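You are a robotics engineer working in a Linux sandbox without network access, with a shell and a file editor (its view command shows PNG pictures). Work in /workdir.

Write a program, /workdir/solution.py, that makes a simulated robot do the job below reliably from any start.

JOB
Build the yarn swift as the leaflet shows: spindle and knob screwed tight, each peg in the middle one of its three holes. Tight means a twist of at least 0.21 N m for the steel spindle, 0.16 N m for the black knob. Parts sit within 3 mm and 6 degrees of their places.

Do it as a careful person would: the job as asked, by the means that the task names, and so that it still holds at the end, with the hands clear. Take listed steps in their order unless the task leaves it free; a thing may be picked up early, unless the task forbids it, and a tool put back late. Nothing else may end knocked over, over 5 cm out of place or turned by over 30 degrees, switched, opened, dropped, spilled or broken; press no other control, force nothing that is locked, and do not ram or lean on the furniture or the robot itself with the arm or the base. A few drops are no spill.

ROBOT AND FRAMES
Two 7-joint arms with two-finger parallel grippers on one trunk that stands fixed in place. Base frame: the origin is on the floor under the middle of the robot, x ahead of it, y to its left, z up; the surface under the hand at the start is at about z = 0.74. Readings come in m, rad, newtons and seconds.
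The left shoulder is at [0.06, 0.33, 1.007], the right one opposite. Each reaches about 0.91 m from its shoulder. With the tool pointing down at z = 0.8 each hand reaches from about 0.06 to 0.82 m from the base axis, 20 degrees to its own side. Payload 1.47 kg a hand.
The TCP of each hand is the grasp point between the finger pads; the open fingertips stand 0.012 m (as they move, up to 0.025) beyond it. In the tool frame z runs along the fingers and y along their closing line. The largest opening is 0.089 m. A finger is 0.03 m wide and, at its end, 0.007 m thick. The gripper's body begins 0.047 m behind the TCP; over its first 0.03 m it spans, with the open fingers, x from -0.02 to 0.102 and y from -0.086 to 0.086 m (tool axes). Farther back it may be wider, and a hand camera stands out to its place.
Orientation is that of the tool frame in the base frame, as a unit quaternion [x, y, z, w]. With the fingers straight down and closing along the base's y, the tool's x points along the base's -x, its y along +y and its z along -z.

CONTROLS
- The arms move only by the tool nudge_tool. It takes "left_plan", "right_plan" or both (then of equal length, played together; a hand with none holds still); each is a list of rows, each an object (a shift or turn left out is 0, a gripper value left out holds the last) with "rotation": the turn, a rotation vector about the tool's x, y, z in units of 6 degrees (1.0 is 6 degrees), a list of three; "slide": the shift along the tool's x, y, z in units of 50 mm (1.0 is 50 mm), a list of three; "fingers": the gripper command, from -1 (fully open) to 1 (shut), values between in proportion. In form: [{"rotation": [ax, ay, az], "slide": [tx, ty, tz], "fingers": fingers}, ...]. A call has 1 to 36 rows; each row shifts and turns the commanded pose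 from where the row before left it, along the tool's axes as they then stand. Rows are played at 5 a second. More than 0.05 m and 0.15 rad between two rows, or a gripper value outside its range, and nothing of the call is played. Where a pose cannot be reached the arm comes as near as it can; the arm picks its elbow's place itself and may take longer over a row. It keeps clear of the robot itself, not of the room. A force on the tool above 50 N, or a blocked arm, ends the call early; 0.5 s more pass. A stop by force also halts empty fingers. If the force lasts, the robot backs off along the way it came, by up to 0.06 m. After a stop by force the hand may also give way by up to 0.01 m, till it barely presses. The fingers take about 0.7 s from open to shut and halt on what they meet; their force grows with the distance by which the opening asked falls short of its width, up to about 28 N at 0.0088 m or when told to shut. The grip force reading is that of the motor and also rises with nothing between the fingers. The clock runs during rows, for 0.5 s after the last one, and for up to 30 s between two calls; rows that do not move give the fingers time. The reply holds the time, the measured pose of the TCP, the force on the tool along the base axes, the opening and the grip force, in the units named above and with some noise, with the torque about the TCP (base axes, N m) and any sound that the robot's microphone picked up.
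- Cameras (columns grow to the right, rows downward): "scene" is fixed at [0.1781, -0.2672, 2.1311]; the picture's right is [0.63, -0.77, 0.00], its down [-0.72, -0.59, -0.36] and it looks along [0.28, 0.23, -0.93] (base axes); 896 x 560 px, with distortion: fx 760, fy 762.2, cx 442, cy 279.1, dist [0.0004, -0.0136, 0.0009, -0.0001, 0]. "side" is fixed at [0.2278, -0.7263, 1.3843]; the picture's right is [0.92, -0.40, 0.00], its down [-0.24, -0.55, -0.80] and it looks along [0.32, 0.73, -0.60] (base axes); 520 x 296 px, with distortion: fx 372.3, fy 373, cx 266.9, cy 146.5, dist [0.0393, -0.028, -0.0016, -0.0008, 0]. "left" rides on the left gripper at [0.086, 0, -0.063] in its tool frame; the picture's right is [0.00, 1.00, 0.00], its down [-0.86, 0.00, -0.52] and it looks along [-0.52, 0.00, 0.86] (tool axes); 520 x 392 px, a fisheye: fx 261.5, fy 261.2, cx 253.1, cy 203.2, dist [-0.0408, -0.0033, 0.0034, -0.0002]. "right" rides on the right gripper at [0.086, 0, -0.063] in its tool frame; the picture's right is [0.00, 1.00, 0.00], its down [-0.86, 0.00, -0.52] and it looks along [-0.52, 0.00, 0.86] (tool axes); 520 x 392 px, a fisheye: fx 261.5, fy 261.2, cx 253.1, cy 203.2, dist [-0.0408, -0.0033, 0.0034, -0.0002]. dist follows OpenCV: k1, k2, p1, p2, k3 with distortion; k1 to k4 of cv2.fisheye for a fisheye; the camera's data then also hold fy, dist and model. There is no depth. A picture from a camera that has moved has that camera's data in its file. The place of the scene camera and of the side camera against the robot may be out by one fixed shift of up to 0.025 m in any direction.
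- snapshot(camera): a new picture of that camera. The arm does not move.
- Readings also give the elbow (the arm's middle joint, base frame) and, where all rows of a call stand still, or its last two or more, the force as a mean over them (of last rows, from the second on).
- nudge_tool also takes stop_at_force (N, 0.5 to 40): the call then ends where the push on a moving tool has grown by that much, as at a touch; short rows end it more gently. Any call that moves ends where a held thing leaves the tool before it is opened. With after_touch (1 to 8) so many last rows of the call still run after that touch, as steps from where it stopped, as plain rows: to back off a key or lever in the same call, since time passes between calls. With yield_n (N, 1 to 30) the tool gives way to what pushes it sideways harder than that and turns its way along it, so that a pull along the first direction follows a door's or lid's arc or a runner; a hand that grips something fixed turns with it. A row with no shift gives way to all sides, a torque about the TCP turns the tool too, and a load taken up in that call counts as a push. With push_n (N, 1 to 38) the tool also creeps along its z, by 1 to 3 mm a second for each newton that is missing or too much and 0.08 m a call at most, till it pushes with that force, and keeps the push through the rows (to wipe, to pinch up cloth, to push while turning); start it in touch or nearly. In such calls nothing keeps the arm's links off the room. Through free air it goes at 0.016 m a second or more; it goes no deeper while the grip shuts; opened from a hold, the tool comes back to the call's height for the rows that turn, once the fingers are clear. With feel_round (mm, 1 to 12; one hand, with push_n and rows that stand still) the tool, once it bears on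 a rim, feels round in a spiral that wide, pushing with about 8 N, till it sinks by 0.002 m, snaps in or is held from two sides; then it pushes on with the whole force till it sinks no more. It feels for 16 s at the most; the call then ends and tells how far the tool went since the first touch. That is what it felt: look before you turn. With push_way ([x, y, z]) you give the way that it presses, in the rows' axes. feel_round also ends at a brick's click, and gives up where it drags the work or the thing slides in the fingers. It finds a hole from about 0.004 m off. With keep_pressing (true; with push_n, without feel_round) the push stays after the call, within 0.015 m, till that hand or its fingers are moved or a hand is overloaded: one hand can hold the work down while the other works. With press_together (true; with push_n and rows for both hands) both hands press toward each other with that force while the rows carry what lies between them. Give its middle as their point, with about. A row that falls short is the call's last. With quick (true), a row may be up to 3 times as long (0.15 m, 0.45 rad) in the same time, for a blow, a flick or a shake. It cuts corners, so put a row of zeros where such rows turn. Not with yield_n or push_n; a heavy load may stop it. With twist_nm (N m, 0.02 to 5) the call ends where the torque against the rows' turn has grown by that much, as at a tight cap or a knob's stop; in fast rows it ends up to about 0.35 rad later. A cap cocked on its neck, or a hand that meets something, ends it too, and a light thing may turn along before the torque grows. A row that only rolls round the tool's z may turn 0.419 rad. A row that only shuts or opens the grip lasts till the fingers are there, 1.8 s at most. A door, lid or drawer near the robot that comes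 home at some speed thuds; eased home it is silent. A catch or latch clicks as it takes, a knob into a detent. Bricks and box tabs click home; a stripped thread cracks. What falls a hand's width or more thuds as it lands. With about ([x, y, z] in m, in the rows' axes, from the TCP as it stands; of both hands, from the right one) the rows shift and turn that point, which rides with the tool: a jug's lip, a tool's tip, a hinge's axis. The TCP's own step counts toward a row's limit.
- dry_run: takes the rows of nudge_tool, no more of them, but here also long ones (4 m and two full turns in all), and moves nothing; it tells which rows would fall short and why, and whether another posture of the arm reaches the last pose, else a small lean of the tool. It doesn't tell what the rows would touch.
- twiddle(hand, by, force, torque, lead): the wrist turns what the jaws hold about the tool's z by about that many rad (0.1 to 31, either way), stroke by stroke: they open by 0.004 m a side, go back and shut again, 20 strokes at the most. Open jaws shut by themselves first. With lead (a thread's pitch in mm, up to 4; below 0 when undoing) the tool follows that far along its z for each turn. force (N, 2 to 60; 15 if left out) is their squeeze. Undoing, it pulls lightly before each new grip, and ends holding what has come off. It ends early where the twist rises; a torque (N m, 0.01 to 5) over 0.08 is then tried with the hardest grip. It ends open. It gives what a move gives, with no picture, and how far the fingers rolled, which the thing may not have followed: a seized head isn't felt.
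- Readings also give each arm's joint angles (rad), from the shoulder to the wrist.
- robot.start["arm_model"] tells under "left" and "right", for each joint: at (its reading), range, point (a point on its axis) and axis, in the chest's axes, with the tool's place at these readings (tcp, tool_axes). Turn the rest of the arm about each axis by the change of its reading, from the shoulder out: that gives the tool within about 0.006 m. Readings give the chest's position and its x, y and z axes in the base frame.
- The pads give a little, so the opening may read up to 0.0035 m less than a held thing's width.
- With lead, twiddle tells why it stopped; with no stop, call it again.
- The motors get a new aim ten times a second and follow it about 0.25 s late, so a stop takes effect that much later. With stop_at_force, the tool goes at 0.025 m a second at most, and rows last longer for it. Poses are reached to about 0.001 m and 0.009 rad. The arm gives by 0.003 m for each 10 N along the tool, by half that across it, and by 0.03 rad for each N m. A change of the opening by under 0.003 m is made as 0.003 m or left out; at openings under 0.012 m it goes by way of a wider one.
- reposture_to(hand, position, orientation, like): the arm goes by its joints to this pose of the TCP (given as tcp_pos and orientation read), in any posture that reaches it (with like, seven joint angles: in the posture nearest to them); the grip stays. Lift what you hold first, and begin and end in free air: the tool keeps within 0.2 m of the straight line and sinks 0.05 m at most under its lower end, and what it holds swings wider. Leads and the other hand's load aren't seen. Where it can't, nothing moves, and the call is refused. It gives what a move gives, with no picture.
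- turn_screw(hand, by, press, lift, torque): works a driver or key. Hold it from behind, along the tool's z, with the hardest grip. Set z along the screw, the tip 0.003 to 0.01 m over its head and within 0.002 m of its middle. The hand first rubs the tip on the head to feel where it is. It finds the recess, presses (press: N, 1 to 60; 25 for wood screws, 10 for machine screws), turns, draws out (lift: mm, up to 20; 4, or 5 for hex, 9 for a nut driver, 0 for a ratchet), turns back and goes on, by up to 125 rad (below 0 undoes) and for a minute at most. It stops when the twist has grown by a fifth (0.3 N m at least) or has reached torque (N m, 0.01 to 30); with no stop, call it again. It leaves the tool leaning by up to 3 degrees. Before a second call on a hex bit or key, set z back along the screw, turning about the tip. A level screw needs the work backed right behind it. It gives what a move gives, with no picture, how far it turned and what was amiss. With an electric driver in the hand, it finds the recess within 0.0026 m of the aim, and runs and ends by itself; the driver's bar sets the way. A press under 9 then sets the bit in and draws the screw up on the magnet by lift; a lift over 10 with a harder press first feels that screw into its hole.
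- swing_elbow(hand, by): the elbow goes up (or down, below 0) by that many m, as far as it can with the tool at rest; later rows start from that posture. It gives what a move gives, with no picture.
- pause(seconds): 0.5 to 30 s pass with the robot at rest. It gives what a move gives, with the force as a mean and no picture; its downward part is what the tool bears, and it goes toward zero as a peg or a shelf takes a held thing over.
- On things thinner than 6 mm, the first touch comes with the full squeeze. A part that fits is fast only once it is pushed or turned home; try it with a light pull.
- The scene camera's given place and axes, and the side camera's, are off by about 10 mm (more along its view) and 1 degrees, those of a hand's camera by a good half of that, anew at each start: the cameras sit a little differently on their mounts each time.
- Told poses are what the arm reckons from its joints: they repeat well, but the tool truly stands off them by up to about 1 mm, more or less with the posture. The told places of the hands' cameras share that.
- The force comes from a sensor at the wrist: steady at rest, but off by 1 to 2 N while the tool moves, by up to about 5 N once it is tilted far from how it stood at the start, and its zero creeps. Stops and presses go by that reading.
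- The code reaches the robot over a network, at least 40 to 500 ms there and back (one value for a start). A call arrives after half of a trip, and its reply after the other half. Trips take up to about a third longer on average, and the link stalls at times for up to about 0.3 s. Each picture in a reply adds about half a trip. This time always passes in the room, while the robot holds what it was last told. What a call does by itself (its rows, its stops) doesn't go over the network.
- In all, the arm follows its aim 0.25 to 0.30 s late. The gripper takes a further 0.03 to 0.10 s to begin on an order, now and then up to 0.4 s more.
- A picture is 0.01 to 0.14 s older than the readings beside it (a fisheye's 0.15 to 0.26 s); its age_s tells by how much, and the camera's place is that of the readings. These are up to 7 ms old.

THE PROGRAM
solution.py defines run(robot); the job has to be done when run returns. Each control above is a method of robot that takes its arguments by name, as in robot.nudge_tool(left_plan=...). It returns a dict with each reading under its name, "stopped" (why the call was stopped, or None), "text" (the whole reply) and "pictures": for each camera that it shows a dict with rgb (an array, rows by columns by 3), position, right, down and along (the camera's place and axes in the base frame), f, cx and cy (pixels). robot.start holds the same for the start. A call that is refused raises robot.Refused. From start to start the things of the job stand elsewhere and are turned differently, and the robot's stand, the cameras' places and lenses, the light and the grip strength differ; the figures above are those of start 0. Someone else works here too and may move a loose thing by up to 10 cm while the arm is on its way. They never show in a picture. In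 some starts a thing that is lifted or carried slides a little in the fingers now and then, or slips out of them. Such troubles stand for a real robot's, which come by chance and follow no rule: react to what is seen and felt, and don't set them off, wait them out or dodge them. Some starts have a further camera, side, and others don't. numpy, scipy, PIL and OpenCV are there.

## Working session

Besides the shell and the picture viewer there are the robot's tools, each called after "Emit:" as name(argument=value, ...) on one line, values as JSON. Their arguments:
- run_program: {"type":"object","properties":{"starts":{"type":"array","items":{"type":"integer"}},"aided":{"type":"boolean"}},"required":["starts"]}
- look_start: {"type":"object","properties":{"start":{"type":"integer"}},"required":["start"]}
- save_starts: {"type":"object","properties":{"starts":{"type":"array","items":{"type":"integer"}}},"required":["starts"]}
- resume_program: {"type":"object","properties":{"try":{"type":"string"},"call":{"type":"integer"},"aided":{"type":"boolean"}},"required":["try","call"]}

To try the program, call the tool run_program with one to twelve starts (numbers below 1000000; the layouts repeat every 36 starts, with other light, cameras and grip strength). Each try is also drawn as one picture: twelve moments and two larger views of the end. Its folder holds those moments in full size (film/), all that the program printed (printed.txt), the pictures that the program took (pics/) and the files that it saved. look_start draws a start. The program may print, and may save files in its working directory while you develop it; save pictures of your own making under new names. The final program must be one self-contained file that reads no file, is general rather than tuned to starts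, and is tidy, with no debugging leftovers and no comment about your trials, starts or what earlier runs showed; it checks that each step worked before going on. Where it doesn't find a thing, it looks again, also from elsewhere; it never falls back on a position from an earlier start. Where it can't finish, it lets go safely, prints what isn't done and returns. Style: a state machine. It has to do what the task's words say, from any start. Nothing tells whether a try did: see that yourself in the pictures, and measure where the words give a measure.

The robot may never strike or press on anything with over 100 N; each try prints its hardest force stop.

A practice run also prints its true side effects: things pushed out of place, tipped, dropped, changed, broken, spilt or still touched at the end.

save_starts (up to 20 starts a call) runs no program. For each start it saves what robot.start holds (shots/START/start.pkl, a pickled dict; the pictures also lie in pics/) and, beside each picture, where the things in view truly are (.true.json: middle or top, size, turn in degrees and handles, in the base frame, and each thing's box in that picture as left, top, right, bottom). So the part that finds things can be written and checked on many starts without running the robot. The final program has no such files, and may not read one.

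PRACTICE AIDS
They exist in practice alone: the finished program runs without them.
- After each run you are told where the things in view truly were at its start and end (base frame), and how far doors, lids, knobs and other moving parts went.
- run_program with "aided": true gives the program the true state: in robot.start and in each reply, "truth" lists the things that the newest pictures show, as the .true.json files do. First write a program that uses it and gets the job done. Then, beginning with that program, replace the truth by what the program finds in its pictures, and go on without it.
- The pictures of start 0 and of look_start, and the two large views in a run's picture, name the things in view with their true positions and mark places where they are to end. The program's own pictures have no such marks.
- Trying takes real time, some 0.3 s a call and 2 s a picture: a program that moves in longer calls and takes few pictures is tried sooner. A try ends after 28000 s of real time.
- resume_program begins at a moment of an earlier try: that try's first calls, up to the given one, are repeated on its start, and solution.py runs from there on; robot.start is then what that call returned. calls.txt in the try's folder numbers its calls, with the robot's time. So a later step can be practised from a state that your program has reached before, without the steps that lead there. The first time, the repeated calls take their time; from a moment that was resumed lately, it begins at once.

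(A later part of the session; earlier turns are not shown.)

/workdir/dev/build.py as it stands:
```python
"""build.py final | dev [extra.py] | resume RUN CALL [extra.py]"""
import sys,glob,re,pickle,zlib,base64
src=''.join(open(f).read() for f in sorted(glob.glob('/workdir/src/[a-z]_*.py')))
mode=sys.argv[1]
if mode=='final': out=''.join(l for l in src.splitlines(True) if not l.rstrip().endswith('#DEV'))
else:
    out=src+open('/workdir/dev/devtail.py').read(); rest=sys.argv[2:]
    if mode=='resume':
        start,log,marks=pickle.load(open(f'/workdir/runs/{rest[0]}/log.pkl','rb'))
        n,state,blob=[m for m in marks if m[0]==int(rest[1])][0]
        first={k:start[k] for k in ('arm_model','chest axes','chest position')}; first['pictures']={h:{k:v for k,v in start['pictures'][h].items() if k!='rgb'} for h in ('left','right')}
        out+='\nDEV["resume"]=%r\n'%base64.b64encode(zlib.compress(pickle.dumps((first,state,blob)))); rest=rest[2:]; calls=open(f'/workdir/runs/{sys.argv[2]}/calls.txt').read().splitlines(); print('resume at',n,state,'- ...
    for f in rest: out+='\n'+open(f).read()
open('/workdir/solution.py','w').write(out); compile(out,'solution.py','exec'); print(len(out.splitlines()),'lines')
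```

Emit:
run_program(starts=[101,102,103,104,105,106,107,108,109,110,111,112], aided=false)

```text
start 101: the program ran to its end; ended at 1122 s after 482 calls; force stops 0; side effects: none; picture: runs/044_start101/film.png
truly, at the start (base frame, m): beech foot middle [0.398, 0.236, 0.753], turned 112.0 degrees; walnut foot middle [0.603, 0.07, 0.753], turned 104.0 degrees; beech arm middle [0.488, 0.334, 0.749], turned -88.0 degrees; walnut arm middle [0.415, -0.076, 0.749], turned 127.0 degrees; wooden spacer middle [0.602, -0.093, 0.753], turned 156.0 degrees; brass bearing ring middle [0.748, -0.191, 0.744], turned -124.0 degrees; brass bearing ring middle [0.603, -0.224, 0.744], turned 59.0 degrees; wooden peg middle [0.563, 0.407, 0.798], turned 100.0 degrees; wooden peg middle [0.572, 0.358, 0.798], turned 100.0 degrees; wooden peg middle [0.613, 0.416, 0.798], turned 100.0 degrees; wooden peg middle [0.622, 0.367, 0.798], turned 100.0 degrees; steel spindle middle [0.79, 0.366, 0.751], turned 81.0 degrees; black knob middle [0.487, -0.254, 0.75], turned -129.0 degrees; peg block middle [0.617, 0.391, 0.753], turned -80.0 degrees
truly, at the end (base frame, m): beech foot middle [0.487, -0.003, 0.753], turned 0.0 degrees; walnut foot middle [0.487, -0.003, 0.753], turned 91.0 degrees; beech arm middle [0.486, -0.003, 0.825], turned 47.0 degrees; walnut arm middle [0.486, -0.003, 0.825], turned 136.0 degrees; wooden spacer middle [0.487, -0.003, 0.795], turned 47.0 degrees; brass bearing ring middle [0.487, -0.002, 0.838], turned -149.0 degrees; brass bearing ring middle [0.487, -0.002, 0.812], turned -5.0 degrees; wooden peg middle [0.566, -0.079, 0.866], turned -106.0 degrees; wooden peg middle [0.408, 0.074, 0.866], turned 135.0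 degrees; wooden peg middle [0.561, 0.079, 0.866], turned -13.0 degrees; wooden peg middle [0.412, -0.083, 0.866], turned -132.0 degrees; steel spindle middle [0.487, -0.003, 0.799], turned -53.0 degrees; black knob middle [0.487, -0.003, 0.853], turned -145.0 degrees; peg block middle [0.617, 0.392, 0.753], turned -80.0 degrees; starched round mat middle [0.625, 0.72, 0.788], turned -79.0 degrees
spindle: turned home with 0.29 N m
spacer: the fingers did not close on the part
knob: turned home with 0.29 N m
The swift is built.

start 102: the program ran to its end; ended at 1038 s after 466 calls; force stops 0; side effects: none; picture: runs/044_start102/film.png
truly, at the start (base frame, m): beech foot middle [0.623, 0.02, 0.753], turned -110.0 degrees; walnut foot middle [0.673, -0.263, 0.753], turned 74.0 degrees; beech arm middle [0.387, 0.102, 0.749], turned 39.0 degrees; walnut arm middle [0.495, -0.27, 0.749], turned -90.0 degrees; wooden spacer middle [0.589, -0.256, 0.753], turned -126.0 degrees; brass bearing ring middle [0.386, -0.316, 0.744], turned -140.0 degrees; brass bearing ring middle [0.411, -0.101, 0.744], turned 37.0 degrees; wooden peg middle [0.592, 0.217, 0.798], turned 92.0 degrees; wooden peg middle [0.594, 0.167, 0.798], turned 92.0 degrees; wooden peg middle [0.642, 0.219, 0.798], turned 92.0 degrees; wooden peg middle [0.644, 0.169, 0.798], turned 92.0 degrees; steel spindle middle [0.741, 0.178, 0.751], turned -44.0 degrees; black knob middle [0.753, -0.223, 0.75], turned 78.0 degrees; peg block middle [0.643, 0.194, 0.753], turned -88.0 degrees
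truly, at the end (base frame, m): beech foot middle [0.558, -0.089, 0.753], turned -129.0 degrees; walnut foot middle [0.558, -0.09, 0.753], turned -39.0 degrees; beech arm middle [0.559, -0.089, 0.825], turned 97.0 degrees; walnut arm middle [0.559, -0.089, 0.825], turned -174.0 degrees; wooden spacer middle [0.559, -0.09, 0.795], turned -179.0 degrees; brass bearing ring middle [0.558, -0.089, 0.838], turned -110.0 degrees; brass bearing ring middle [0.559, -0.089, 0.812], turned -1.0 degrees; wooden peg middle [0.668, -0.079, 0.866], turned -39.0 degrees; wooden peg middle [0.449, -0.101, 0.866], turned 81.0 degrees; wooden peg middle [0.545, 0.02, 0.866], turned 51.0 degrees; wooden peg middle [0.573, -0.199, 0.866], turned -83.0 degrees; steel spindle middle [0.558, -0.089, 0.799], turned -66.0 degrees; black knob middle [0.558, -0.089, 0.853], turned 54.0 degrees; starched round mat middle [0.625, 0.52, 0.788], turned -79.0 degrees; drying stand middle [0.625, 0.52, 0.763], turned 90.0 degrees
spindle: turned home with 0.29 N m
knob: turned home with 0.29 N m
The swift is built.

start 103: the program ran to its end; ended at 1055 s after 466 calls; force stops 0; side effects: none; picture: runs/044_start103/film.png
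truly, at the start (base frame, m): beech foot middle [0.645, -0.02, 0.753], turned -90.0 degrees; walnut foot middle [0.713, -0.166, 0.753], turned 91.0 degrees; beech arm middle [0.424, 0.027, 0.749], turned 19.0 degrees; walnut arm middle [0.38, -0.217, 0.749], turned 70.0 degrees; wooden spacer middle [0.768, -0.337, 0.753], turned -130.0 degrees; brass bearing ring middle [0.708, -0.004, 0.744], turned -145.0 degrees; brass bearing ring middle [0.627, -0.274, 0.744], turned -119.0 degrees; wooden peg middle [0.487, 0.187, 0.798], turned 95.0 degrees; wooden peg middle [0.491, 0.137, 0.798], turned 95.0 degrees; wooden peg middle [0.537, 0.191, 0.798], turned 95.0 degrees; wooden peg middle [0.541, 0.141, 0.798], turned 95.0 degrees; steel spindle middle [0.755, 0.187, 0.751], turned 48.0 degrees; black knob middle [0.534, -0.308, 0.75], turned -90.0 degrees; peg block middle [0.539, 0.166, 0.753], turned -85.0 degrees
truly, at the end (base frame, m): beech foot middle [0.523, -0.105, 0.753], turned -162.0 degrees; walnut foot middle [0.523, -0.105, 0.753], turned -71.0 degrees; beech arm middle [0.522, -0.105, 0.825], turned 64.0 degrees; walnut arm middle [0.522, -0.104, 0.825], turned -27.0 degrees; wooden spacer middle [0.523, -0.105, 0.795], turned -174.0 degrees; brass bearing ring middle [0.523, -0.104, 0.838], turned -168.0 degrees; brass bearing ring middle [0.523, -0.104, 0.812], turned -113.0 degrees; wooden peg middle [0.621, -0.154, 0.866], turned -57.0 degrees; wooden peg middle [0.425, -0.055, 0.866], turned 138.0 degrees; wooden peg middle [0.57, -0.005, 0.866], turned 20.0 degrees; wooden peg middle [0.475, -0.203, 0.866], turned -115.0 degrees; steel spindle middle [0.523, -0.105, 0.799], turned -25.0 degrees; black knob middle [0.523, -0.105, 0.853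], turned -3.0 degrees; starched round mat middle [0.625, 0.57, 0.788], turned -79.0 degrees; drying stand middle [0.625, 0.57, 0.763], turned 90.0 degrees; peg block middle [0.539, 0.166, 0.753], turned -85.0 degrees
spindle: turned home with 0.29 N m
knob: turned home with 0.29 N m
The swift is built.

start 104: the program ran to its end; ended at 1308 s after 520 calls; force stops 0; side effects: none; picture: runs/044_start104/film.png
truly, at the start (base frame, m): beech foot middle [0.733, -0.028, 0.753], turned 76.0 degrees; walnut foot middle [0.6, 0.037, 0.753], turned 59.0 degrees; beech arm middle [0.369, 0.09, 0.749], turned -80.0 degrees; walnut arm middle [0.495, -0.22, 0.749], turned -90.0 degrees; wooden spacer middle [0.715, -0.233, 0.753], turned 122.0 degrees; brass bearing ring middle [0.406, -0.232, 0.744], turned 15.0 degrees; brass bearing ring middle [0.696, -0.311, 0.744], turned 80.0 degrees; wooden peg middle [0.59, 0.24, 0.798], turned 84.0 degrees; wooden peg middle [0.585, 0.19, 0.798], turned 84.0 degrees; wooden peg middle [0.64, 0.235, 0.798], turned 84.0 degrees; wooden peg middle [0.635, 0.185, 0.798], turned 84.0 degrees; steel spindle middle [0.756, 0.183, 0.751], turned 34.0 degrees; black knob middle [0.635, -0.357, 0.75], turned 33.0 degrees; starched round mat middle [0.625, 0.57, 0.788], turned -79.0 degrees; drying stand middle [0.625, 0.57, 0.763], turned 90.0 degrees
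truly, at the end (base frame, m): beech foot middle [0.54, -0.13, 0.753], turned -40.0 degrees; walnut foot middle [0.54, -0.13, 0.753], turned 51.0 degrees; beech arm middle [0.54, -0.131, 0.825], turned -173.0 degrees; walnut arm middle [0.54, -0.131, 0.825], turned -84.0 degrees; wooden spacer middle [0.54, -0.13, 0.795], turned 85.0 degrees; brass bearing ring middle [0.54, -0.131, 0.838], turned 70.0 degrees; wooden peg middle [0.551, -0.24, 0.866], turned -144.0 degrees; wooden peg middle [0.529, -0.021, 0.866], turned 81.0 degrees; wooden peg middle [0.649, -0.117, 0.866], turned -52.0 degrees; wooden peg middle [0.431, -0.144, 0.866], turned -172.0 degrees; steel spindle middle [0.54, -0.13, 0.799], turned 14.0 degrees; black knob middle [0.54, -0.13, 0.853], turned 151.0 degrees; starched round mat middle [0.625, 0.57, 0.788], turned -79.0 degrees; peg block middle [0.638, 0.21, 0.753], turned -96.0 degrees
walnut foot: stopped in row 8 (right hand): the held thing left the tool; the commanded pose is now the measured one
spindle: turned home with 0.29 N m
knob: turned home with 0.28 N m
The swift is built.

start 105: the program ran to its end; ended at 1187 s after 493 calls; force stops 0; side effects: none; picture: runs/044_start105/film.png
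truly, at the start (base frame, m): beech foot middle [0.628, 0.109, 0.753], turned 146.0 degrees; walnut foot middle [0.645, -0.154, 0.753], turned -4.0 degrees; beech arm middle [0.409, 0.047, 0.749], turned 82.0 degrees; walnut arm middle [0.484, -0.127, 0.749], turned -92.0 degrees; wooden spacer middle [0.779, -0.263, 0.753], turned 146.0 degrees; brass bearing ring middle [0.587, -0.093, 0.744], turned -162.0 degrees; brass bearing ring middle [0.635, 0.001, 0.744], turned -163.0 degrees; wooden peg middle [0.634, 0.297, 0.798], turned 93.0 degrees; wooden peg middle [0.637, 0.247, 0.798], turned 93.0 degrees; wooden peg middle [0.684, 0.299, 0.798], turned 93.0 degrees; wooden peg middle [0.686, 0.249, 0.798], turned 93.0 degrees; steel spindle middle [0.746, 0.225, 0.799], turned -95.0 degrees; black knob middle [0.624, -0.249, 0.75], turned 92.0 degrees; starched round mat middle [0.625, 0.62, 0.788], turned -79.0 degrees; drying stand middle [0.625, 0.62, 0.763], turned 90.0 degrees
truly, at the end (base frame, m): beech foot middle [0.553, -0.052, 0.753], turned 135.0 degrees; walnut foot middle [0.553, -0.052, 0.753], turned 46.0 degrees; beech arm middle [0.553, -0.051, 0.825], turned 0.0 degrees; walnut arm middle [0.553, -0.052, 0.825], turned -90.0 degrees; wooden spacer middle [0.553, -0.052, 0.795], turned 128.0 degrees; brass bearing ring middle [0.553, -0.052, 0.812], turned 54.0 degrees; brass bearing ring middle [0.553, -0.051, 0.838], turned -162.0 degrees; wooden peg middle [0.663, -0.051, 0.866], turned -61.0 degrees; wooden peg middle [0.443, -0.052, 0.866], turned 166.0 degrees; wooden peg middle [0.552, 0.059, 0.866], turned 50.0 degrees; wooden peg middle [0.553, -0.161, 0.866], turned -90.0 degrees; steel spindle middle [0.553, -0.052, 0.799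], turned 150.0 degrees; black knob middle [0.553, -0.052, 0.853], turned 159.0 degrees; starched round mat middle [0.625, 0.62, 0.788], turned -79.0 degrees; drying stand middle [0.625, 0.62, 0.763], turned 90.0 degrees; peg block middle [0.685, 0.275, 0.753], turned -87.0 degrees
beech foot: stopped in row 4 (right hand): the held thing left the tool; the commanded pose is now the measured one
spindle: turned home with 0.29 N m
knob: turned home with 0.29 N m
The swift is built.

start 106: the program ran to its end; ended at 1590 s after 642 calls; force stops 0; side effects: none; picture: runs/044_start106/film.png
truly, at the start (base frame, m): beech foot middle [0.687, 0.415, 0.753], turned 174.0 degrees; walnut foot middle [0.583, -0.074, 0.753], turned 80.0 degrees; beech arm middle [0.392, 0.183, 0.749], turned -4.0 degrees; walnut arm middle [0.506, -0.16, 0.749], turned -92.0 degrees; wooden spacer middle [0.705, -0.239, 0.753], turned -80.0 degrees; brass bearing ring middle [0.599, 0.142, 0.744], turned -150.0 degrees; brass bearing ring middle [0.423, -0.091, 0.744], turned -16.0 degrees; wooden peg middle [0.556, 0.304, 0.798], turned 101.0 degrees; wooden peg middle [0.565, 0.255, 0.798], turned 101.0 degrees; wooden peg middle [0.605, 0.314, 0.798], turned 101.0 degrees; wooden peg middle [0.614, 0.265, 0.798], turned 101.0 degrees; steel spindle middle [0.776, 0.334, 0.751], turned -160.0 degrees; black knob middle [0.686, -0.013, 0.75], turned -175.0 degrees; peg block middle [0.61, 0.289, 0.753], turned -79.0 degrees; starched round mat middle [0.625, 0.67, 0.788], turned -79.0 degrees
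truly, at the end (base frame, m): beech foot middle [0.481, -0.053, 0.753], turned 17.0 degrees; walnut foot middle [0.481, -0.053, 0.753], turned -72.0 degrees; beech arm middle [0.482, -0.053, 0.825], turned -116.0 degrees; walnut arm middle [0.482, -0.053, 0.825], turned 152.0 degrees; wooden spacer middle [0.482, -0.053, 0.795], turned -149.0 degrees; brass bearing ring middle [0.482, -0.053, 0.812], turned 156.0 degrees; brass bearing ring middle [0.482, -0.052, 0.838], turned -30.0 degrees; wooden peg middle [0.579, -0.104, 0.866], turned -74.0 degrees; wooden peg middle [0.384, -0.002, 0.866], turned 137.0 degrees; wooden peg middle [0.53, 0.046, 0.866], turned 19.0 degrees; wooden peg middle [0.433, -0.152, 0.866], turned -116.0 degrees; steel spindle middle [0.481, -0.053, 0.799], turned -27.0 degrees; black knob middle [0.481, -0.053, 0.853], turned -142.0 degrees; peg block middle [0.61, 0.289, 0.753], turned -79.0 degrees; starched round mat middle [0.625, 0.67, 0.788], turned -79.0 degrees; drying stand middle [0.625, 0.67, 0.763], turned 90.0 degrees
spindle: turned home with 0.14 N m
spindle: turned home with 0.13 N m
spindle: turned home with 0.20 N m
knob: turned home with 0.29 N m
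The swift is built.

start 107: the program ran to its end; ended at 1084 s after 467 calls; force stops 0; side effects: none; picture: runs/044_start107/film.png
truly, at the start (base frame, m): beech foot middle [0.665, 0.094, 0.753], turned -95.0 degrees; walnut foot middle [0.737, -0.013, 0.753], turned -96.0 degrees; beech arm middle [0.334, 0.186, 0.749], turned -58.0 degrees; walnut arm middle [0.519, -0.126, 0.749], turned -4.0 degrees; wooden spacer middle [0.737, -0.256, 0.753], turned -19.0 degrees; brass bearing ring middle [0.747, 0.166, 0.744], turned 4.0 degrees; brass bearing ring middle [0.592, -0.062, 0.744], turned -70.0 degrees; wooden peg middle [0.573, 0.337, 0.798], turned 115.0 degrees; wooden peg middle [0.594, 0.291, 0.798], turned 115.0 degrees; wooden peg middle [0.619, 0.358, 0.798], turned 115.0 degrees; wooden peg middle [0.64, 0.312, 0.798], turned 115.0 degrees; steel spindle middle [0.831, 0.29, 0.751], turned -118.0 degrees; black knob middle [0.676, -0.263, 0.75], turned -142.0 degrees; starched round mat middle [0.625, 0.67, 0.788], turned -79.0 degrees; drying stand middle [0.625, 0.67, 0.763], turned 90.0 degrees
truly, at the end (base frame, m): beech foot middle [0.562, 0.066, 0.753], turned -129.0 degrees; walnut foot middle [0.561, 0.066, 0.753], turned 141.0 degrees; beech arm middle [0.561, 0.066, 0.825], turned -82.0 degrees; walnut arm middle [0.561, 0.066, 0.825], turned 6.0 degrees; wooden spacer middle [0.562, 0.067, 0.795], turned -20.0 degrees; brass bearing ring middle [0.561, 0.067, 0.838], turned 47.0 degrees; brass bearing ring middle [0.562, 0.067, 0.812], turned -100.0 degrees; wooden peg middle [0.671, 0.078, 0.866], turned -10.0 degrees; wooden peg middle [0.451, 0.054, 0.866], turned -173.0 degrees; wooden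 peg middle [0.546, 0.175, 0.866], turned 69.0 degrees; wooden peg middle [0.577, -0.043, 0.866], turned -67.0 degrees; steel spindle middle [0.562, 0.066, 0.799], turned -6.0 degrees; black knob middle [0.562, 0.066, 0.853], turned -18.0 degrees; peg block middle [0.629, 0.335, 0.753], turned -65.0 degrees; starched round mat middle [0.625, 0.67, 0.788], turned -79.0 degrees; drying stand middle [0.625, 0.67, 0.763], turned 90.0 degrees
spindle: turned home with 0.29 N m
knob: turned home with 0.24 N m
The swift is built.

start 108: the program ran to its end; ended at 1210 s after 485 calls; force stops 0; side effects: none; picture: runs/044_start108/film.png
truly, at the start (base frame, m): beech foot middle [0.536, 0.083, 0.753], turned 84.0 degrees; walnut foot middle [0.576, -0.118, 0.753], turned -43.0 degrees; beech arm middle [0.453, 0.344, 0.749], turned 92.0 degrees; walnut arm middle [0.359, 0.085, 0.749], turned -82.0 degrees; wooden spacer middle [0.446, -0.134, 0.753], turned 60.0 degrees; brass bearing ring middle [0.67, -0.304, 0.744], turned -159.0 degrees; brass bearing ring middle [0.713, 0.011, 0.744], turned -55.0 degrees; wooden peg middle [0.563, 0.324, 0.798], turned 67.0 degrees; wooden peg middle [0.544, 0.278, 0.798], turned 67.0 degrees; wooden peg middle [0.609, 0.305, 0.798], turned 67.0 degrees; wooden peg middle [0.59, 0.258, 0.798], turned 67.0 degrees; steel spindle middle [0.765, 0.212, 0.751], turned -73.0 degrees; black knob middle [0.608, -0.397, 0.75], turned 164.0 degrees; peg block middle [0.6, 0.281, 0.753], turned -113.0 degrees
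truly, at the end (base frame, m): beech foot middle [0.555, 0.025, 0.753], turned 115.0 degrees; walnut foot middle [0.555, 0.025, 0.753], turned 26.0 degrees; beech arm middle [0.555, 0.025, 0.825], turned 160.0 degrees; walnut arm middle [0.555, 0.025, 0.825], turned -110.0 degrees; wooden spacer middle [0.555, 0.025, 0.795], turned 22.0 degrees; brass bearing ring middle [0.555, 0.026, 0.838], turned -175.0 degrees; brass bearing ring middle [0.555, 0.026, 0.812], turned -93.0 degrees; wooden peg middle [0.592, 0.129, 0.866], turned 10.0 degrees; wooden peg middle [0.518, -0.078, 0.866], turned 145.0 degrees; wooden peg middle [0.658, -0.012, 0.866], turned -79.0 degrees; wooden peg middle [0.451, 0.062, 0.866], turned 71.0 degrees; steel spindle middle [0.555, 0.025, 0.799], turned -122.0 degrees; black knob middle [0.555, 0.025, 0.853], turned -119.0 degrees; peg block middle [0.599, 0.282, 0.753], turned -113.0 degrees; starched round mat middle [0.625, 0.62, 0.788], turned -79.0 degrees
walnut foot: the walnut foot is not where it was
spindle: turned home with 0.27 N m
knob: turned home with 0.29 N m
The swift is built.

start 109: the program ran to its end; ended at 1094 s after 482 calls; force stops 0; side effects: none; picture: runs/044_start109/film.png
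truly, at the start (base frame, m): beech foot middle [0.702, -0.083, 0.753], turned -75.0 degrees; walnut foot middle [0.534, 0.129, 0.753], turned 54.0 degrees; beech arm middle [0.482, 0.463, 0.749], turned -177.0 degrees; walnut arm middle [0.409, -0.017, 0.749], turned -177.0 degrees; wooden spacer middle [0.723, 0.178, 0.753], turned 39.0 degrees; brass bearing ring middle [0.542, -0.184, 0.744], turned -145.0 degrees; brass bearing ring middle [0.418, -0.194, 0.744], turned -107.0 degrees; wooden peg middle [0.543, 0.328, 0.798], turned 107.0 degrees; wooden peg middle [0.558, 0.28, 0.798], turned 107.0 degrees; wooden peg middle [0.591, 0.343, 0.798], turned 107.0 degrees; wooden peg middle [0.605, 0.295, 0.798], turned 107.0 degrees; steel spindle middle [0.756, 0.416, 0.751], turned -78.0 degrees; black knob middle [0.553, -0.261, 0.75], turned 56.0 degrees; peg block middle [0.598, 0.319, 0.753], turned -73.0 degrees
truly, at the end (base frame, m): beech foot middle [0.542, -0.015, 0.753], turned 176.0 degrees; walnut foot middle [0.542, -0.015, 0.753], turned -93.0 degrees; beech arm middle [0.542, -0.014, 0.825], turned -138.0 degrees; walnut arm middle [0.542, -0.014, 0.825], turned -49.0 degrees; wooden spacer middle [0.543, -0.015, 0.795], turned -2.0 degrees; brass bearing ring middle [0.542, -0.014, 0.838], turned -81.0 degrees; wooden peg middle [0.615, -0.097, 0.866], turned -94.0 degrees; wooden peg middle [0.47, 0.069, 0.866], turned 132.0 degrees; wooden peg middle [0.623, 0.061, 0.866], turned -3.0 degrees; wooden peg middle [0.461, -0.089, 0.866], turned -152.0 degrees; steel spindle middle [0.542, -0.015, 0.799], turned -93.0 degrees; black knob middle [0.542, -0.015, 0.853], turned 124.0 degrees; peg block middle [0.598, 0.319, 0.753], turned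 -73.0 degrees; starched round mat middle [0.625, 0.72, 0.788], turned -79.0 degrees
beech foot: the beech foot is not where it was
spindle: turned home with 0.29 N m
knob: turned home with 0.29 N m
The swift is built.

start 110: the program ran to its end; ended at 1082 s after 482 calls; force stops 0; side effects: none; picture: runs/044_start110/film.png
truly, at the start (base frame, m): beech foot middle [0.667, -0.077, 0.753], turned 138.0 degrees; walnut foot middle [0.75, -0.417, 0.753], turned 18.0 degrees; beech arm middle [0.465, 0.116, 0.749], turned 108.0 degrees; walnut arm middle [0.385, -0.143, 0.749], turned -14.0 degrees; wooden spacer middle [0.643, -0.195, 0.753], turned 60.0 degrees; brass bearing ring middle [0.63, -0.299, 0.744], turned 8.0 degrees; brass bearing ring middle [0.492, -0.359, 0.744], turned -158.0 degrees; wooden peg middle [0.595, 0.18, 0.798], turned 90.0 degrees; wooden peg middle [0.595, 0.13, 0.798], turned 90.0 degrees; wooden peg middle [0.645, 0.18, 0.798], turned 90.0 degrees; wooden peg middle [0.645, 0.13, 0.798], turned 90.0 degrees; steel spindle middle [0.753, 0.165, 0.751], turned 146.0 degrees; black knob middle [0.523, -0.264, 0.75], turned -79.0 degrees; starched round mat middle [0.625, 0.52, 0.788], turned -79.0 degrees
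truly, at the end (base frame, m): beech foot middle [0.498, -0.074, 0.753], turned -158.0 degrees; walnut foot middle [0.498, -0.074, 0.753], turned -67.0 degrees; beech arm middle [0.498, -0.074, 0.825], turned 70.0 degrees; walnut arm middle [0.498, -0.074, 0.825], turned -21.0 degrees; wooden spacer middle [0.499, -0.074, 0.795], turned 51.0 degrees; brass bearing ring middle [0.499, -0.074, 0.812], turned -71.0 degrees; brass bearing ring middle [0.498, -0.074, 0.838], turned -105.0 degrees; wooden peg middle [0.6, -0.114, 0.866], turned -67.0 degrees; wooden peg middle [0.395, -0.034, 0.866], turned 144.0 degrees; wooden peg middle [0.536, 0.029, 0.866], turned 25.0 degrees; wooden peg middle [0.46, -0.178, 0.866], turned -110.0 degrees; steel spindle middle [0.498, -0.074, 0.799], turned -48.0 degrees; black knob middle [0.498, -0.074, 0.853], turned -74.0 degrees; starched round mat middle [0.625, 0.52, 0.788], turned -79.0 degrees; drying stand middle [0.625, 0.52, 0.763], turned 90.0 degrees
spindle: turned home with 0.28 N m
knob: turned home with 0.24 N m
The swift is built.

start 111: the program ran to its end; ended at 1239 s after 483 calls; force stops 0; side effects: none; picture: runs/044_start111/film.png
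truly, at the start (base frame, m): beech foot middle [0.607, 0.022, 0.753], turned 148.0 degrees; walnut foot middle [0.621, -0.109, 0.753], turned 14.0 degrees; beech arm middle [0.423, 0.133, 0.749], turned -83.0 degrees; walnut arm middle [0.56, -0.288, 0.749], turned 174.0 degrees; wooden spacer middle [0.733, -0.193, 0.753], turned 168.0 degrees; brass bearing ring middle [0.671, -0.389, 0.744], turned 9.0 degrees; brass bearing ring middle [0.383, -0.108, 0.744], turned -80.0 degrees; wooden peg middle [0.621, 0.239, 0.798], turned 104.0 degrees; wooden peg middle [0.633, 0.191, 0.798], turned 104.0 degrees; wooden peg middle [0.67, 0.251, 0.798], turned 104.0 degrees; wooden peg middle [0.682, 0.202, 0.798], turned 104.0 degrees; steel spindle middle [0.833, 0.262, 0.751], turned -58.0 degrees; black knob middle [0.758, 0.006, 0.75], turned -108.0 degrees; starched round mat middle [0.675, 0.57, 0.788], turned -79.0 degrees; drying stand middle [0.675, 0.57, 0.763], turned 90.0 degrees
truly, at the end (base frame, m): beech foot middle [0.529, -0.015, 0.753], turned 177.0 degrees; walnut foot middle [0.529, -0.015, 0.753], turned -92.0 degrees; beech arm middle [0.528, -0.015, 0.825], turned -137.0 degrees; walnut arm middle [0.528, -0.015, 0.825], turned 132.0 degrees; wooden spacer middle [0.529, -0.015, 0.795], turned 108.0 degrees; brass bearing ring middle [0.529, -0.015, 0.838], turned 13.0 degrees; brass bearing ring middle [0.529, -0.015, 0.812], turned 122.0 degrees; wooden peg middle [0.602, -0.097, 0.866], turned -79.0 degrees; wooden peg middle [0.454, 0.067, 0.866], turned 131.0 degrees; wooden peg middle [0.607, 0.06, 0.866], turned 73.0 degrees; wooden peg middle [0.448, -0.091, 0.866], turned -123.0 degrees; steel spindle middle [0.529, -0.015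, 0.799], turned -72.0 degrees; black knob middle [0.529, -0.015, 0.853], turned -128.0 degrees; starched round mat middle [0.675, 0.57, 0.788], turned -79.0 degrees; drying stand middle [0.675, 0.57, 0.763], turned 90.0 degrees
spindle: turned home with 0.29 N m
knob: turned home with 0.29 N m
The swift is built.

start 112: the program ran to its end; ended at 1060 s after 474 calls; force stops 0; side effects: none; picture: runs/044_start112/film.png
truly, at the start (base frame, m): beech foot middle [0.586, 0.047, 0.753], turned 8.0 degrees; walnut foot middle [0.645, -0.199, 0.753], turned 6.0 degrees; beech arm middle [0.337, 0.168, 0.749], turned 66.0 degrees; walnut arm middle [0.472, -0.257, 0.749], turned -100.0 degrees; wooden spacer middle [0.556, -0.33, 0.753], turned 135.0 degrees; brass bearing ring middle [0.556, -0.264, 0.744], turned -146.0 degrees; brass bearing ring middle [0.682, -0.048, 0.744], turned 123.0 degrees; wooden peg middle [0.621, 0.243, 0.798], turned 92.0 degrees; wooden peg middle [0.622, 0.193, 0.798], turned 92.0 degrees; wooden peg middle [0.671, 0.244, 0.798], turned 92.0 degrees; wooden peg middle [0.672, 0.194, 0.798], turned 92.0 degrees; steel spindle middle [0.715, 0.126, 0.751], turned -36.0 degrees; black knob middle [0.662, -0.325, 0.75], turned -149.0 degrees; starched round mat middle [0.625, 0.57, 0.788], turned -79.0 degrees; drying stand middle [0.625, 0.57, 0.763], turned 90.0 degrees
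truly, at the end (base frame, m): beech foot middle [0.531, -0.047, 0.753], turned 46.0 degrees; walnut foot middle [0.531, -0.047, 0.753], turned -43.0 degrees; beech arm middle [0.531, -0.047, 0.825], turned 93.0 degrees; walnut arm middle [0.531, -0.047, 0.825], turned -179.0 degrees; wooden spacer middle [0.532, -0.047, 0.795], turned 134.0 degrees; brass bearing ring middle [0.531, -0.046, 0.838], turned -126.0 degrees; wooden peg middle [0.641, -0.044, 0.866], turned -44.0 degrees; wooden peg middle [0.422, -0.049, 0.866], turned 167.0 degrees; wooden peg middle [0.527, 0.063, 0.866], turned 47.0 degrees; wooden peg middle [0.537, -0.156, 0.866], turned -87.0 degrees; steel spindle middle [0.531, -0.047, 0.799], turned -27.0 degrees; black knob middle [0.531, -0.047, 0.853], turned -46.0 degrees; starched round mat middle [0.625, 0.57, 0.788], turned -79.0 degrees
spindle: turned home with 0.29 N m
knob: turned home with 0.29 N m
The swift is built.
```

```bash
cd /workdir; ls runs/044_start106 runs/044_start106/film; ls runs/044_start106/pics | wc -l; sed -n 1,3p runs/044_start106/calls.txt | cut -c1-300; grep -n "twist" runs/044_start106/calls.txt | cut -c1-220 | head -70
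```

```text
runs/044_start106:
calls.txt
film
film.png
pics
printed.txt
solution.py

runs/044_start106/film:
00_0s.png
01_41s.png
02_106s.png
03_154s.png
04_252s.png
05_361s.png
06_568s.png
07_796s.png
08_985s.png
09_1153s.png
10_1420s.png
11_1590s.png
174
1 3.8 s reposture_to
2 7.5 s reposture_to
3 8.3 s nudge_tool
```

View /workdir/runs/044_start106/film.png

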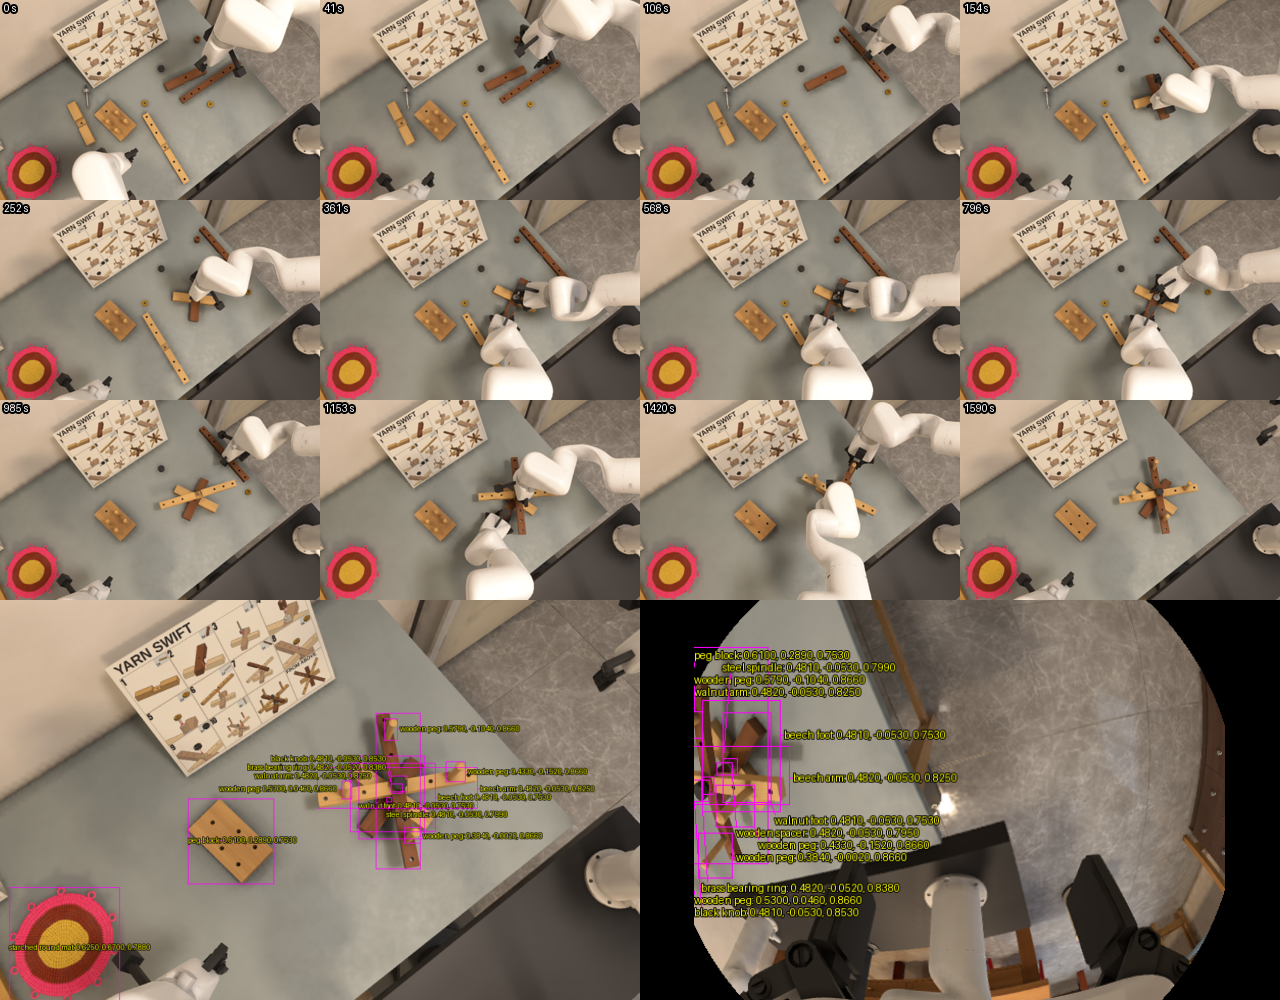

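```bash
cd /workdir; python3 dev/build.py dev
```

```text
2720 lines
```

Emit:
run_program(starts=[106], aided=true)

```text
start 106: the program ran to its end; ended at 1471 s after 643 calls; force stops 0; side effects: none; picture: runs/045_start106/film.png
truly, at the start (base frame, m): beech foot middle [0.687, 0.415, 0.753], turned 174.0 degrees; walnut foot middle [0.583, -0.074, 0.753], turned 80.0 degrees; beech arm middle [0.392, 0.183, 0.749], turned -4.0 degrees; walnut arm middle [0.506, -0.16, 0.749], turned -92.0 degrees; wooden spacer middle [0.705, -0.239, 0.753], turned -80.0 degrees; brass bearing ring middle [0.599, 0.142, 0.744], turned -150.0 degrees; brass bearing ring middle [0.423, -0.091, 0.744], turned -16.0 degrees; wooden peg middle [0.556, 0.304, 0.798], turned 101.0 degrees; wooden peg middle [0.565, 0.255, 0.798], turned 101.0 degrees; wooden peg middle [0.605, 0.314, 0.798], turned 101.0 degrees; wooden peg middle [0.614, 0.265, 0.798], turned 101.0 degrees; steel spindle middle [0.776, 0.334, 0.751], turned -160.0 degrees; black knob middle [0.686, -0.013, 0.75], turned -175.0 degrees; peg block middle [0.61, 0.289, 0.753], turned -79.0 degrees; starched round mat middle [0.625, 0.67, 0.788], turned -79.0 degrees
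truly, at the end (base frame, m): beech foot middle [0.475, -0.067, 0.753], turned 24.0 degrees; walnut foot middle [0.475, -0.067, 0.753], turned -65.0 degrees; beech arm middle [0.475, -0.067, 0.825], turned -109.0 degrees; walnut arm middle [0.475, -0.067, 0.825], turned 159.0 degrees; wooden spacer middle [0.475, -0.067, 0.795], turned 175.0 degrees; brass bearing ring middle [0.475, -0.067, 0.812], turned 43.0 degrees; brass bearing ring middle [0.475, -0.066, 0.838], turned 27.0 degrees; wooden peg middle [0.577, -0.105, 0.866], turned -67.0 degrees; wooden peg middle [0.372, -0.028, 0.866], turned 115.0 degrees; wooden peg middle [0.511, 0.037, 0.866], turned 25.0 degrees; wooden peg middle [0.439, -0.171, 0.866], turned -124.0 degrees; steel spindle middle [0.475, -0.067, 0.799], turned -70.0 degrees; black knob middle [0.475, -0.067, 0.853], turned 172.0 degrees; peg block middle [0.61, 0.289, 0.753], turned -79.0 degrees; starched round mat middle [0.625, 0.67, 0.788], turned -79.0 degrees; drying stand middle [0.625, 0.67, 0.763], turned 90.0 degrees
spindle: it turns on without getting tight
spindle: turned home with 0.22 N m
lower ring: stopped in row 8 (left hand): the held thing left the tool; the commanded pose is now the measured one
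knob: turned home with 0.29 N m
The swift is built.
calls 643 real 2145
```

```bash
cd /workdir; cp tmp/final_v1.py solution.py; grep -nE "TIGHTEN|torque|tighten plan|MISHAP|SCREW|stroke| grip " runs/045_start106/notes.txt | sed -n 1,140p | cut -c1-130
```

```text
12:   34 grip 26.90 22.20 [-0.20 -0.20 0.0]
18:   44 grip 28.10 21.60 [-0.60 0.30 0.70]
24:   55 grip 38.00 21.90 [-0.20 -0.30 0.30]
35:   67 grip 38.00 21.40 [0.0 0.10 0.30]
51:   87 grip 8.00 21.70 [-0.10 -0.50 0.60]
55:   97 grip 8.00 21.70 [1.3 -0.10 -0.20]
66:112 t=234 SCREW spindle
67:   113 stroke 4.57 [-1.6 -0.58 -0.53] [-0.20 -0.20 0.60]
68:   115 stroke 9.81 [0.62 -0.48 -2.8] [-0.50 -0.80 2.7] 0.03 False
69:   117 stroke 15.05 [-0.08 0.52 -4.5] [-0.80 -0.60 3.1] 0.03 False
70:   119 stroke 20.28 [0.12 -0.48 -5.3] [-1.0 -0.20 2.9] 0.02 False
71:   121 stroke 25.52 [-0.08 0.22 -7.0] [-1.1 -0.50 2.9] 0.02 False
72:   123 stroke 30.76 [0.12 0.42 -7.0] [-1.0 0.0 3.6] 0.02 False
73:   125 stroke 36.00 [0.42 -0.08 -8.5] [-0.30 -0.10 2.8] 0.02 False
78:127 t=296 TIGHTEN spindle
79:   127 tighten plan 4.01 32
82:   131 grip 38.00 21.50 [0.0 -0.10 -0.10]
85:   135 grip 29.20 21.70 [-0.10 -1.2 0.0]
86:   137 torque 0.10 -0.01 45.38 foot=-51 spin=11 knob=-175
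87:   139 grip 29.20 21.90 [1.2 1.7 0.30]
88:   141 torque 0.08 -0.01 45.66 foot=-51 spin=10 knob=-175
89:   143 grip 29.20 22.00 [1.5 1.4 0.50]
90:   145 torque 0.04 -0.01 45.73 foot=-51 spin=9 knob=-175
91:   147 grip 29.20 21.80 [1.5 1.4 0.0]
92:   149 torque 0.01 -0.01 45.91 foot=-51 spin=9 knob=-175
93:   151 grip 29.20 21.90 [1.7 1.7 0.10]
94:   153 torque 0.08 -0.01 46.06 foot=-51 spin=8 knob=-175
95:   155 grip 29.20 21.40 [2.1 1.9 0.10]
96:   157 torque 0.07 -0.01 45.81 foot=-51 spin=7 knob=-175
97:   159 grip 29.20 21.80 [1.6 2.0 0.20]
98:   161 torque 0.08 -0.01 45.81 foot=-51 spin=7 knob=-175
99:   163 grip 29.20 21.70 [1.7 2.5 0.70]
100:   165 torque 0.13 -0.01 45.92 foot=-51 spin=6 knob=-175
101:   167 grip 29.20 21.70 [2.0 1.9 0.50]
102:   169 torque 0.11 -0.01 45.57 foot=-51 spin=6 knob=-175
103:   171 grip 29.20 22.20 [1.7 3.2 0.90]
104:   173 torque 0.12 -0.01 45.86 foot=-51 spin=5 knob=-175
105:   175 grip 29.20 21.80 [1.7 2.4 0.10]
106:   177 torque 0.07 -0.01 46.07 foot=-51 spin=5 knob=-175
107:   179 grip 29.20 22.00 [1.2 1.1 0.40]
108:   181 torque 0.02 -0.01 45.68 foot=-51 spin=4 knob=-175
109:   183 grip 28.80 22.30 [1.8 1.6 0.10]
110:   185 torque 0.07 -0.01 45.94 foot=-51 spin=4 knob=-175
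111:   187 grip 28.80 21.90 [1.0 0.50 0.20]
112:   189 torque 0.01 -0.01 45.93 foot=-51 spin=3 knob=-175
113:   191 grip 28.80 21.70 [2.0 -1.1 -0.10]
114:   193 torque 0.08 -0.01 45.71 foot=-51 spin=3 knob=-175
115:   195 grip 29.20 22.00 [0.50 0.20 0.0]
116:   197 torque 0.09 -0.01 45.88 foot=-51 spin=2 knob=-175
118:   203 MISHAP it turns on without getting tight
122:212 t=521 TIGHTEN spindle
123:   212 tighten plan 4.08 33
126:   216 grip 38.00 21.70 [0.80 -0.20 0.50]
129:   220 grip 28.80 21.70 [1.6 0.0 -2.4]
130:   222 torque 0.17 0.17 45.24 foot=-51 spin=2 knob=-175
131:   224 grip 29.20 22.00 [-0.80 0.30 -1.7]
132:   226 torque 0.15 0.17 45.84 foot=-51 spin=1 knob=-175
133:   228 grip 29.20 22.00 [-0.90 0.10 -1.5]
134:   230 torque 0.19 0.17 45.77 foot=-51 spin=1 knob=-175
135:   232 grip 28.80 22.20 [-0.30 0.50 -2.0]
136:   234 torque 0.21 0.17 46.08 foot=-51 spin=0 knob=-175
137:   236 grip 29.20 22.30 [-0.50 0.50 -1.8]
138:   238 torque 0.19 0.17 45.88 foot=-51 spin=0 knob=-175
139:   240 grip 28.80 21.60 [-0.80 -0.10 -1.5]
140:   242 torque 0.17 0.17 45.71 foot=-51 spin=-1 knob=-175
141:   244 grip 29.20 21.70 [-0.80 0.50 -2.1]
142:   246 torque 0.17 0.17 45.66 foot=-51 spin=-1 knob=-175
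143:   248 grip 28.80 22.00 [-1.1 0.30 -2.1]
144:   250 torque 0.15 0.17 45.76 foot=-51 spin=-2 knob=-175
145:   252 grip 28.80 21.60 [-1.0 0.0 -2.3]
146:   254 torque 0.14 0.17 46.06 foot=-51 spin=-2 knob=-175
147:   256 grip 29.20 22.00 [-1.1 -1.0 -1.6]
148:   258 torque 0.16 0.17 45.76 foot=-51 spin=-3 knob=-175
149:   260 grip 29.20 22.10 [-1.4 -0.20 -1.3]
150:   262 torque 0.16 0.17 46.29 foot=-51 spin=-4 knob=-175
151:   264 grip 29.20 22.50 [-1.3 -0.60 -1.2]
152:   266 torque 0.12 0.17 45.68 foot=-51 spin=-4 knob=-175
153:   268 grip 29.20 21.70 [-0.80 0.30 -2.0]
154:   270 torque 0.16 0.17 45.86 foot=-51 spin=-5 knob=-175
155:   272 grip 28.80 21.60 [-0.90 0.40 -1.9]
156:   274 torque 0.14 0.17 45.63 foot=-51 spin=-5 knob=-175
157:   276 grip 29.20 22.10 [-0.80 0.20 -1.7]
158:   278 torque 0.24 0.17 46.04 foot=-51 spin=-5 knob=-175
159:   280 grip 29.20 21.90 [-0.90 -0.50 -2.3]
160:   282 torque 0.22 0.17 46.00 foot=-51 spin=-6 knob=-175
165:   292 grip 26.00 21.80 [0.0 -0.20 -0.20]
179:   307 grip 26.90 21.70 [0.20 -0.40 0.10]
182:   309 MISHAP stopped in row 8 (left hand): the held thing left the tool; the commanded pose is now the measured one
190:   322 grip 26.50 21.50 [0.0 -0.20 -0.10]
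204:   334 grip 28.10 21.90 [-0.10 -0.30 -0.40]
219:   349 grip 28.10 22.10 [0.0 -0.80 -0.80]
235:   363 grip 26.90 22.20 [0.0 -0.60 -0.20]
252:   375 grip 29.70 22.10 [0.40 -0.30 -0.20]
261:381 t=921 SCREW knob
262:   382 stroke 4.54 [-0.09 1.1 -3.4] [-1.6 -2.5 3.1]
263:   384 stroke 9.77 [1.4 0.76 -3.1] [0.90 1.2 3.0] 0.02 False
264:   386 stroke 15.02 [-1.9 -1.2 -5.2] [-2.5 -1.5 2.8] 0.01 False
265:   388 stroke 20.26 [1.9 0.46 -5.6] [1.7 0.30 2.8] 0.01 False
266:   390 stroke 25.50 [-1.4 0.86 -7.4] [-1.4 0.50 2.1] 0.01 False
267:   392 stroke 30.74 [0.51 -0.74 -6.8] [-0.90 -0.30 2.3] -0.01 False
268:   394 stroke 35.98 [-0.29 -0.74 -8.5] [0.50 -1.6 2.4] 0.02 False
269:   396 stroke 41.21 [1.1 0.86 -8.7] [0.30 -1.3 1.0] -0.09 True
280:   402 grip 28.10 22.30 [0.40 -0.40 -0.20]
285:405 t=1005 TIGHTEN knob
286:   405 tighten plan 4.97 31
290:   411 grip 38.00 22.20 [1.5 -0.20 0.80]
294:   415 grip 29.90 21.90 [1.8 -1.3 -0.30]
295:   417 torque 0.20 -0.01 45.10 foot=-73 spin=-54 knob=-165
296:   419 grip 29.70 21.90 [0.70 -0.70 -0.50]
297:   421 torque 0.29 -0.01 40.35 foot=-73 spin=-77 knob=165
298:   423 grip 29.20 22.00 [0.50 -0.30 -0.40]
299:   425 torque 0.29 -0.01 6.83 foot=-74 spin=-79 knob=163
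305:   433 grip 13.60 22.00 [0.40 -0.60 0.10]
310:   439 grip 28.10 21.80 [0.70 -0.30 -0.40]
338:   479 grip 28.10 21.90 [0.40 -0.50 -0.60]
346:   487 grip 13.60 21.90 [0.50 -1.0 0.30]
351:   492 grip 28.10 22.00 [0.20 -0.30 -0.40]
378:   530 grip 28.10 21.90 [0.60 -0.80 0.50]
386:   537 grip 13.60 22.20 [0.50 -1.0 0.30]
391:   543 grip 28.10 21.80 [1.3 0.20 -1.0]
418:   581 grip 28.10 21.60 [0.80 -0.90 0.30]
426:   589 grip 13.60 21.90 [0.80 -0.90 0.10]
431:   595 grip 28.10 22.10 [1.3 0.0 -1.1]
458:   634 grip 28.10 21.90 [0.60 -0.70 -1.3]
```

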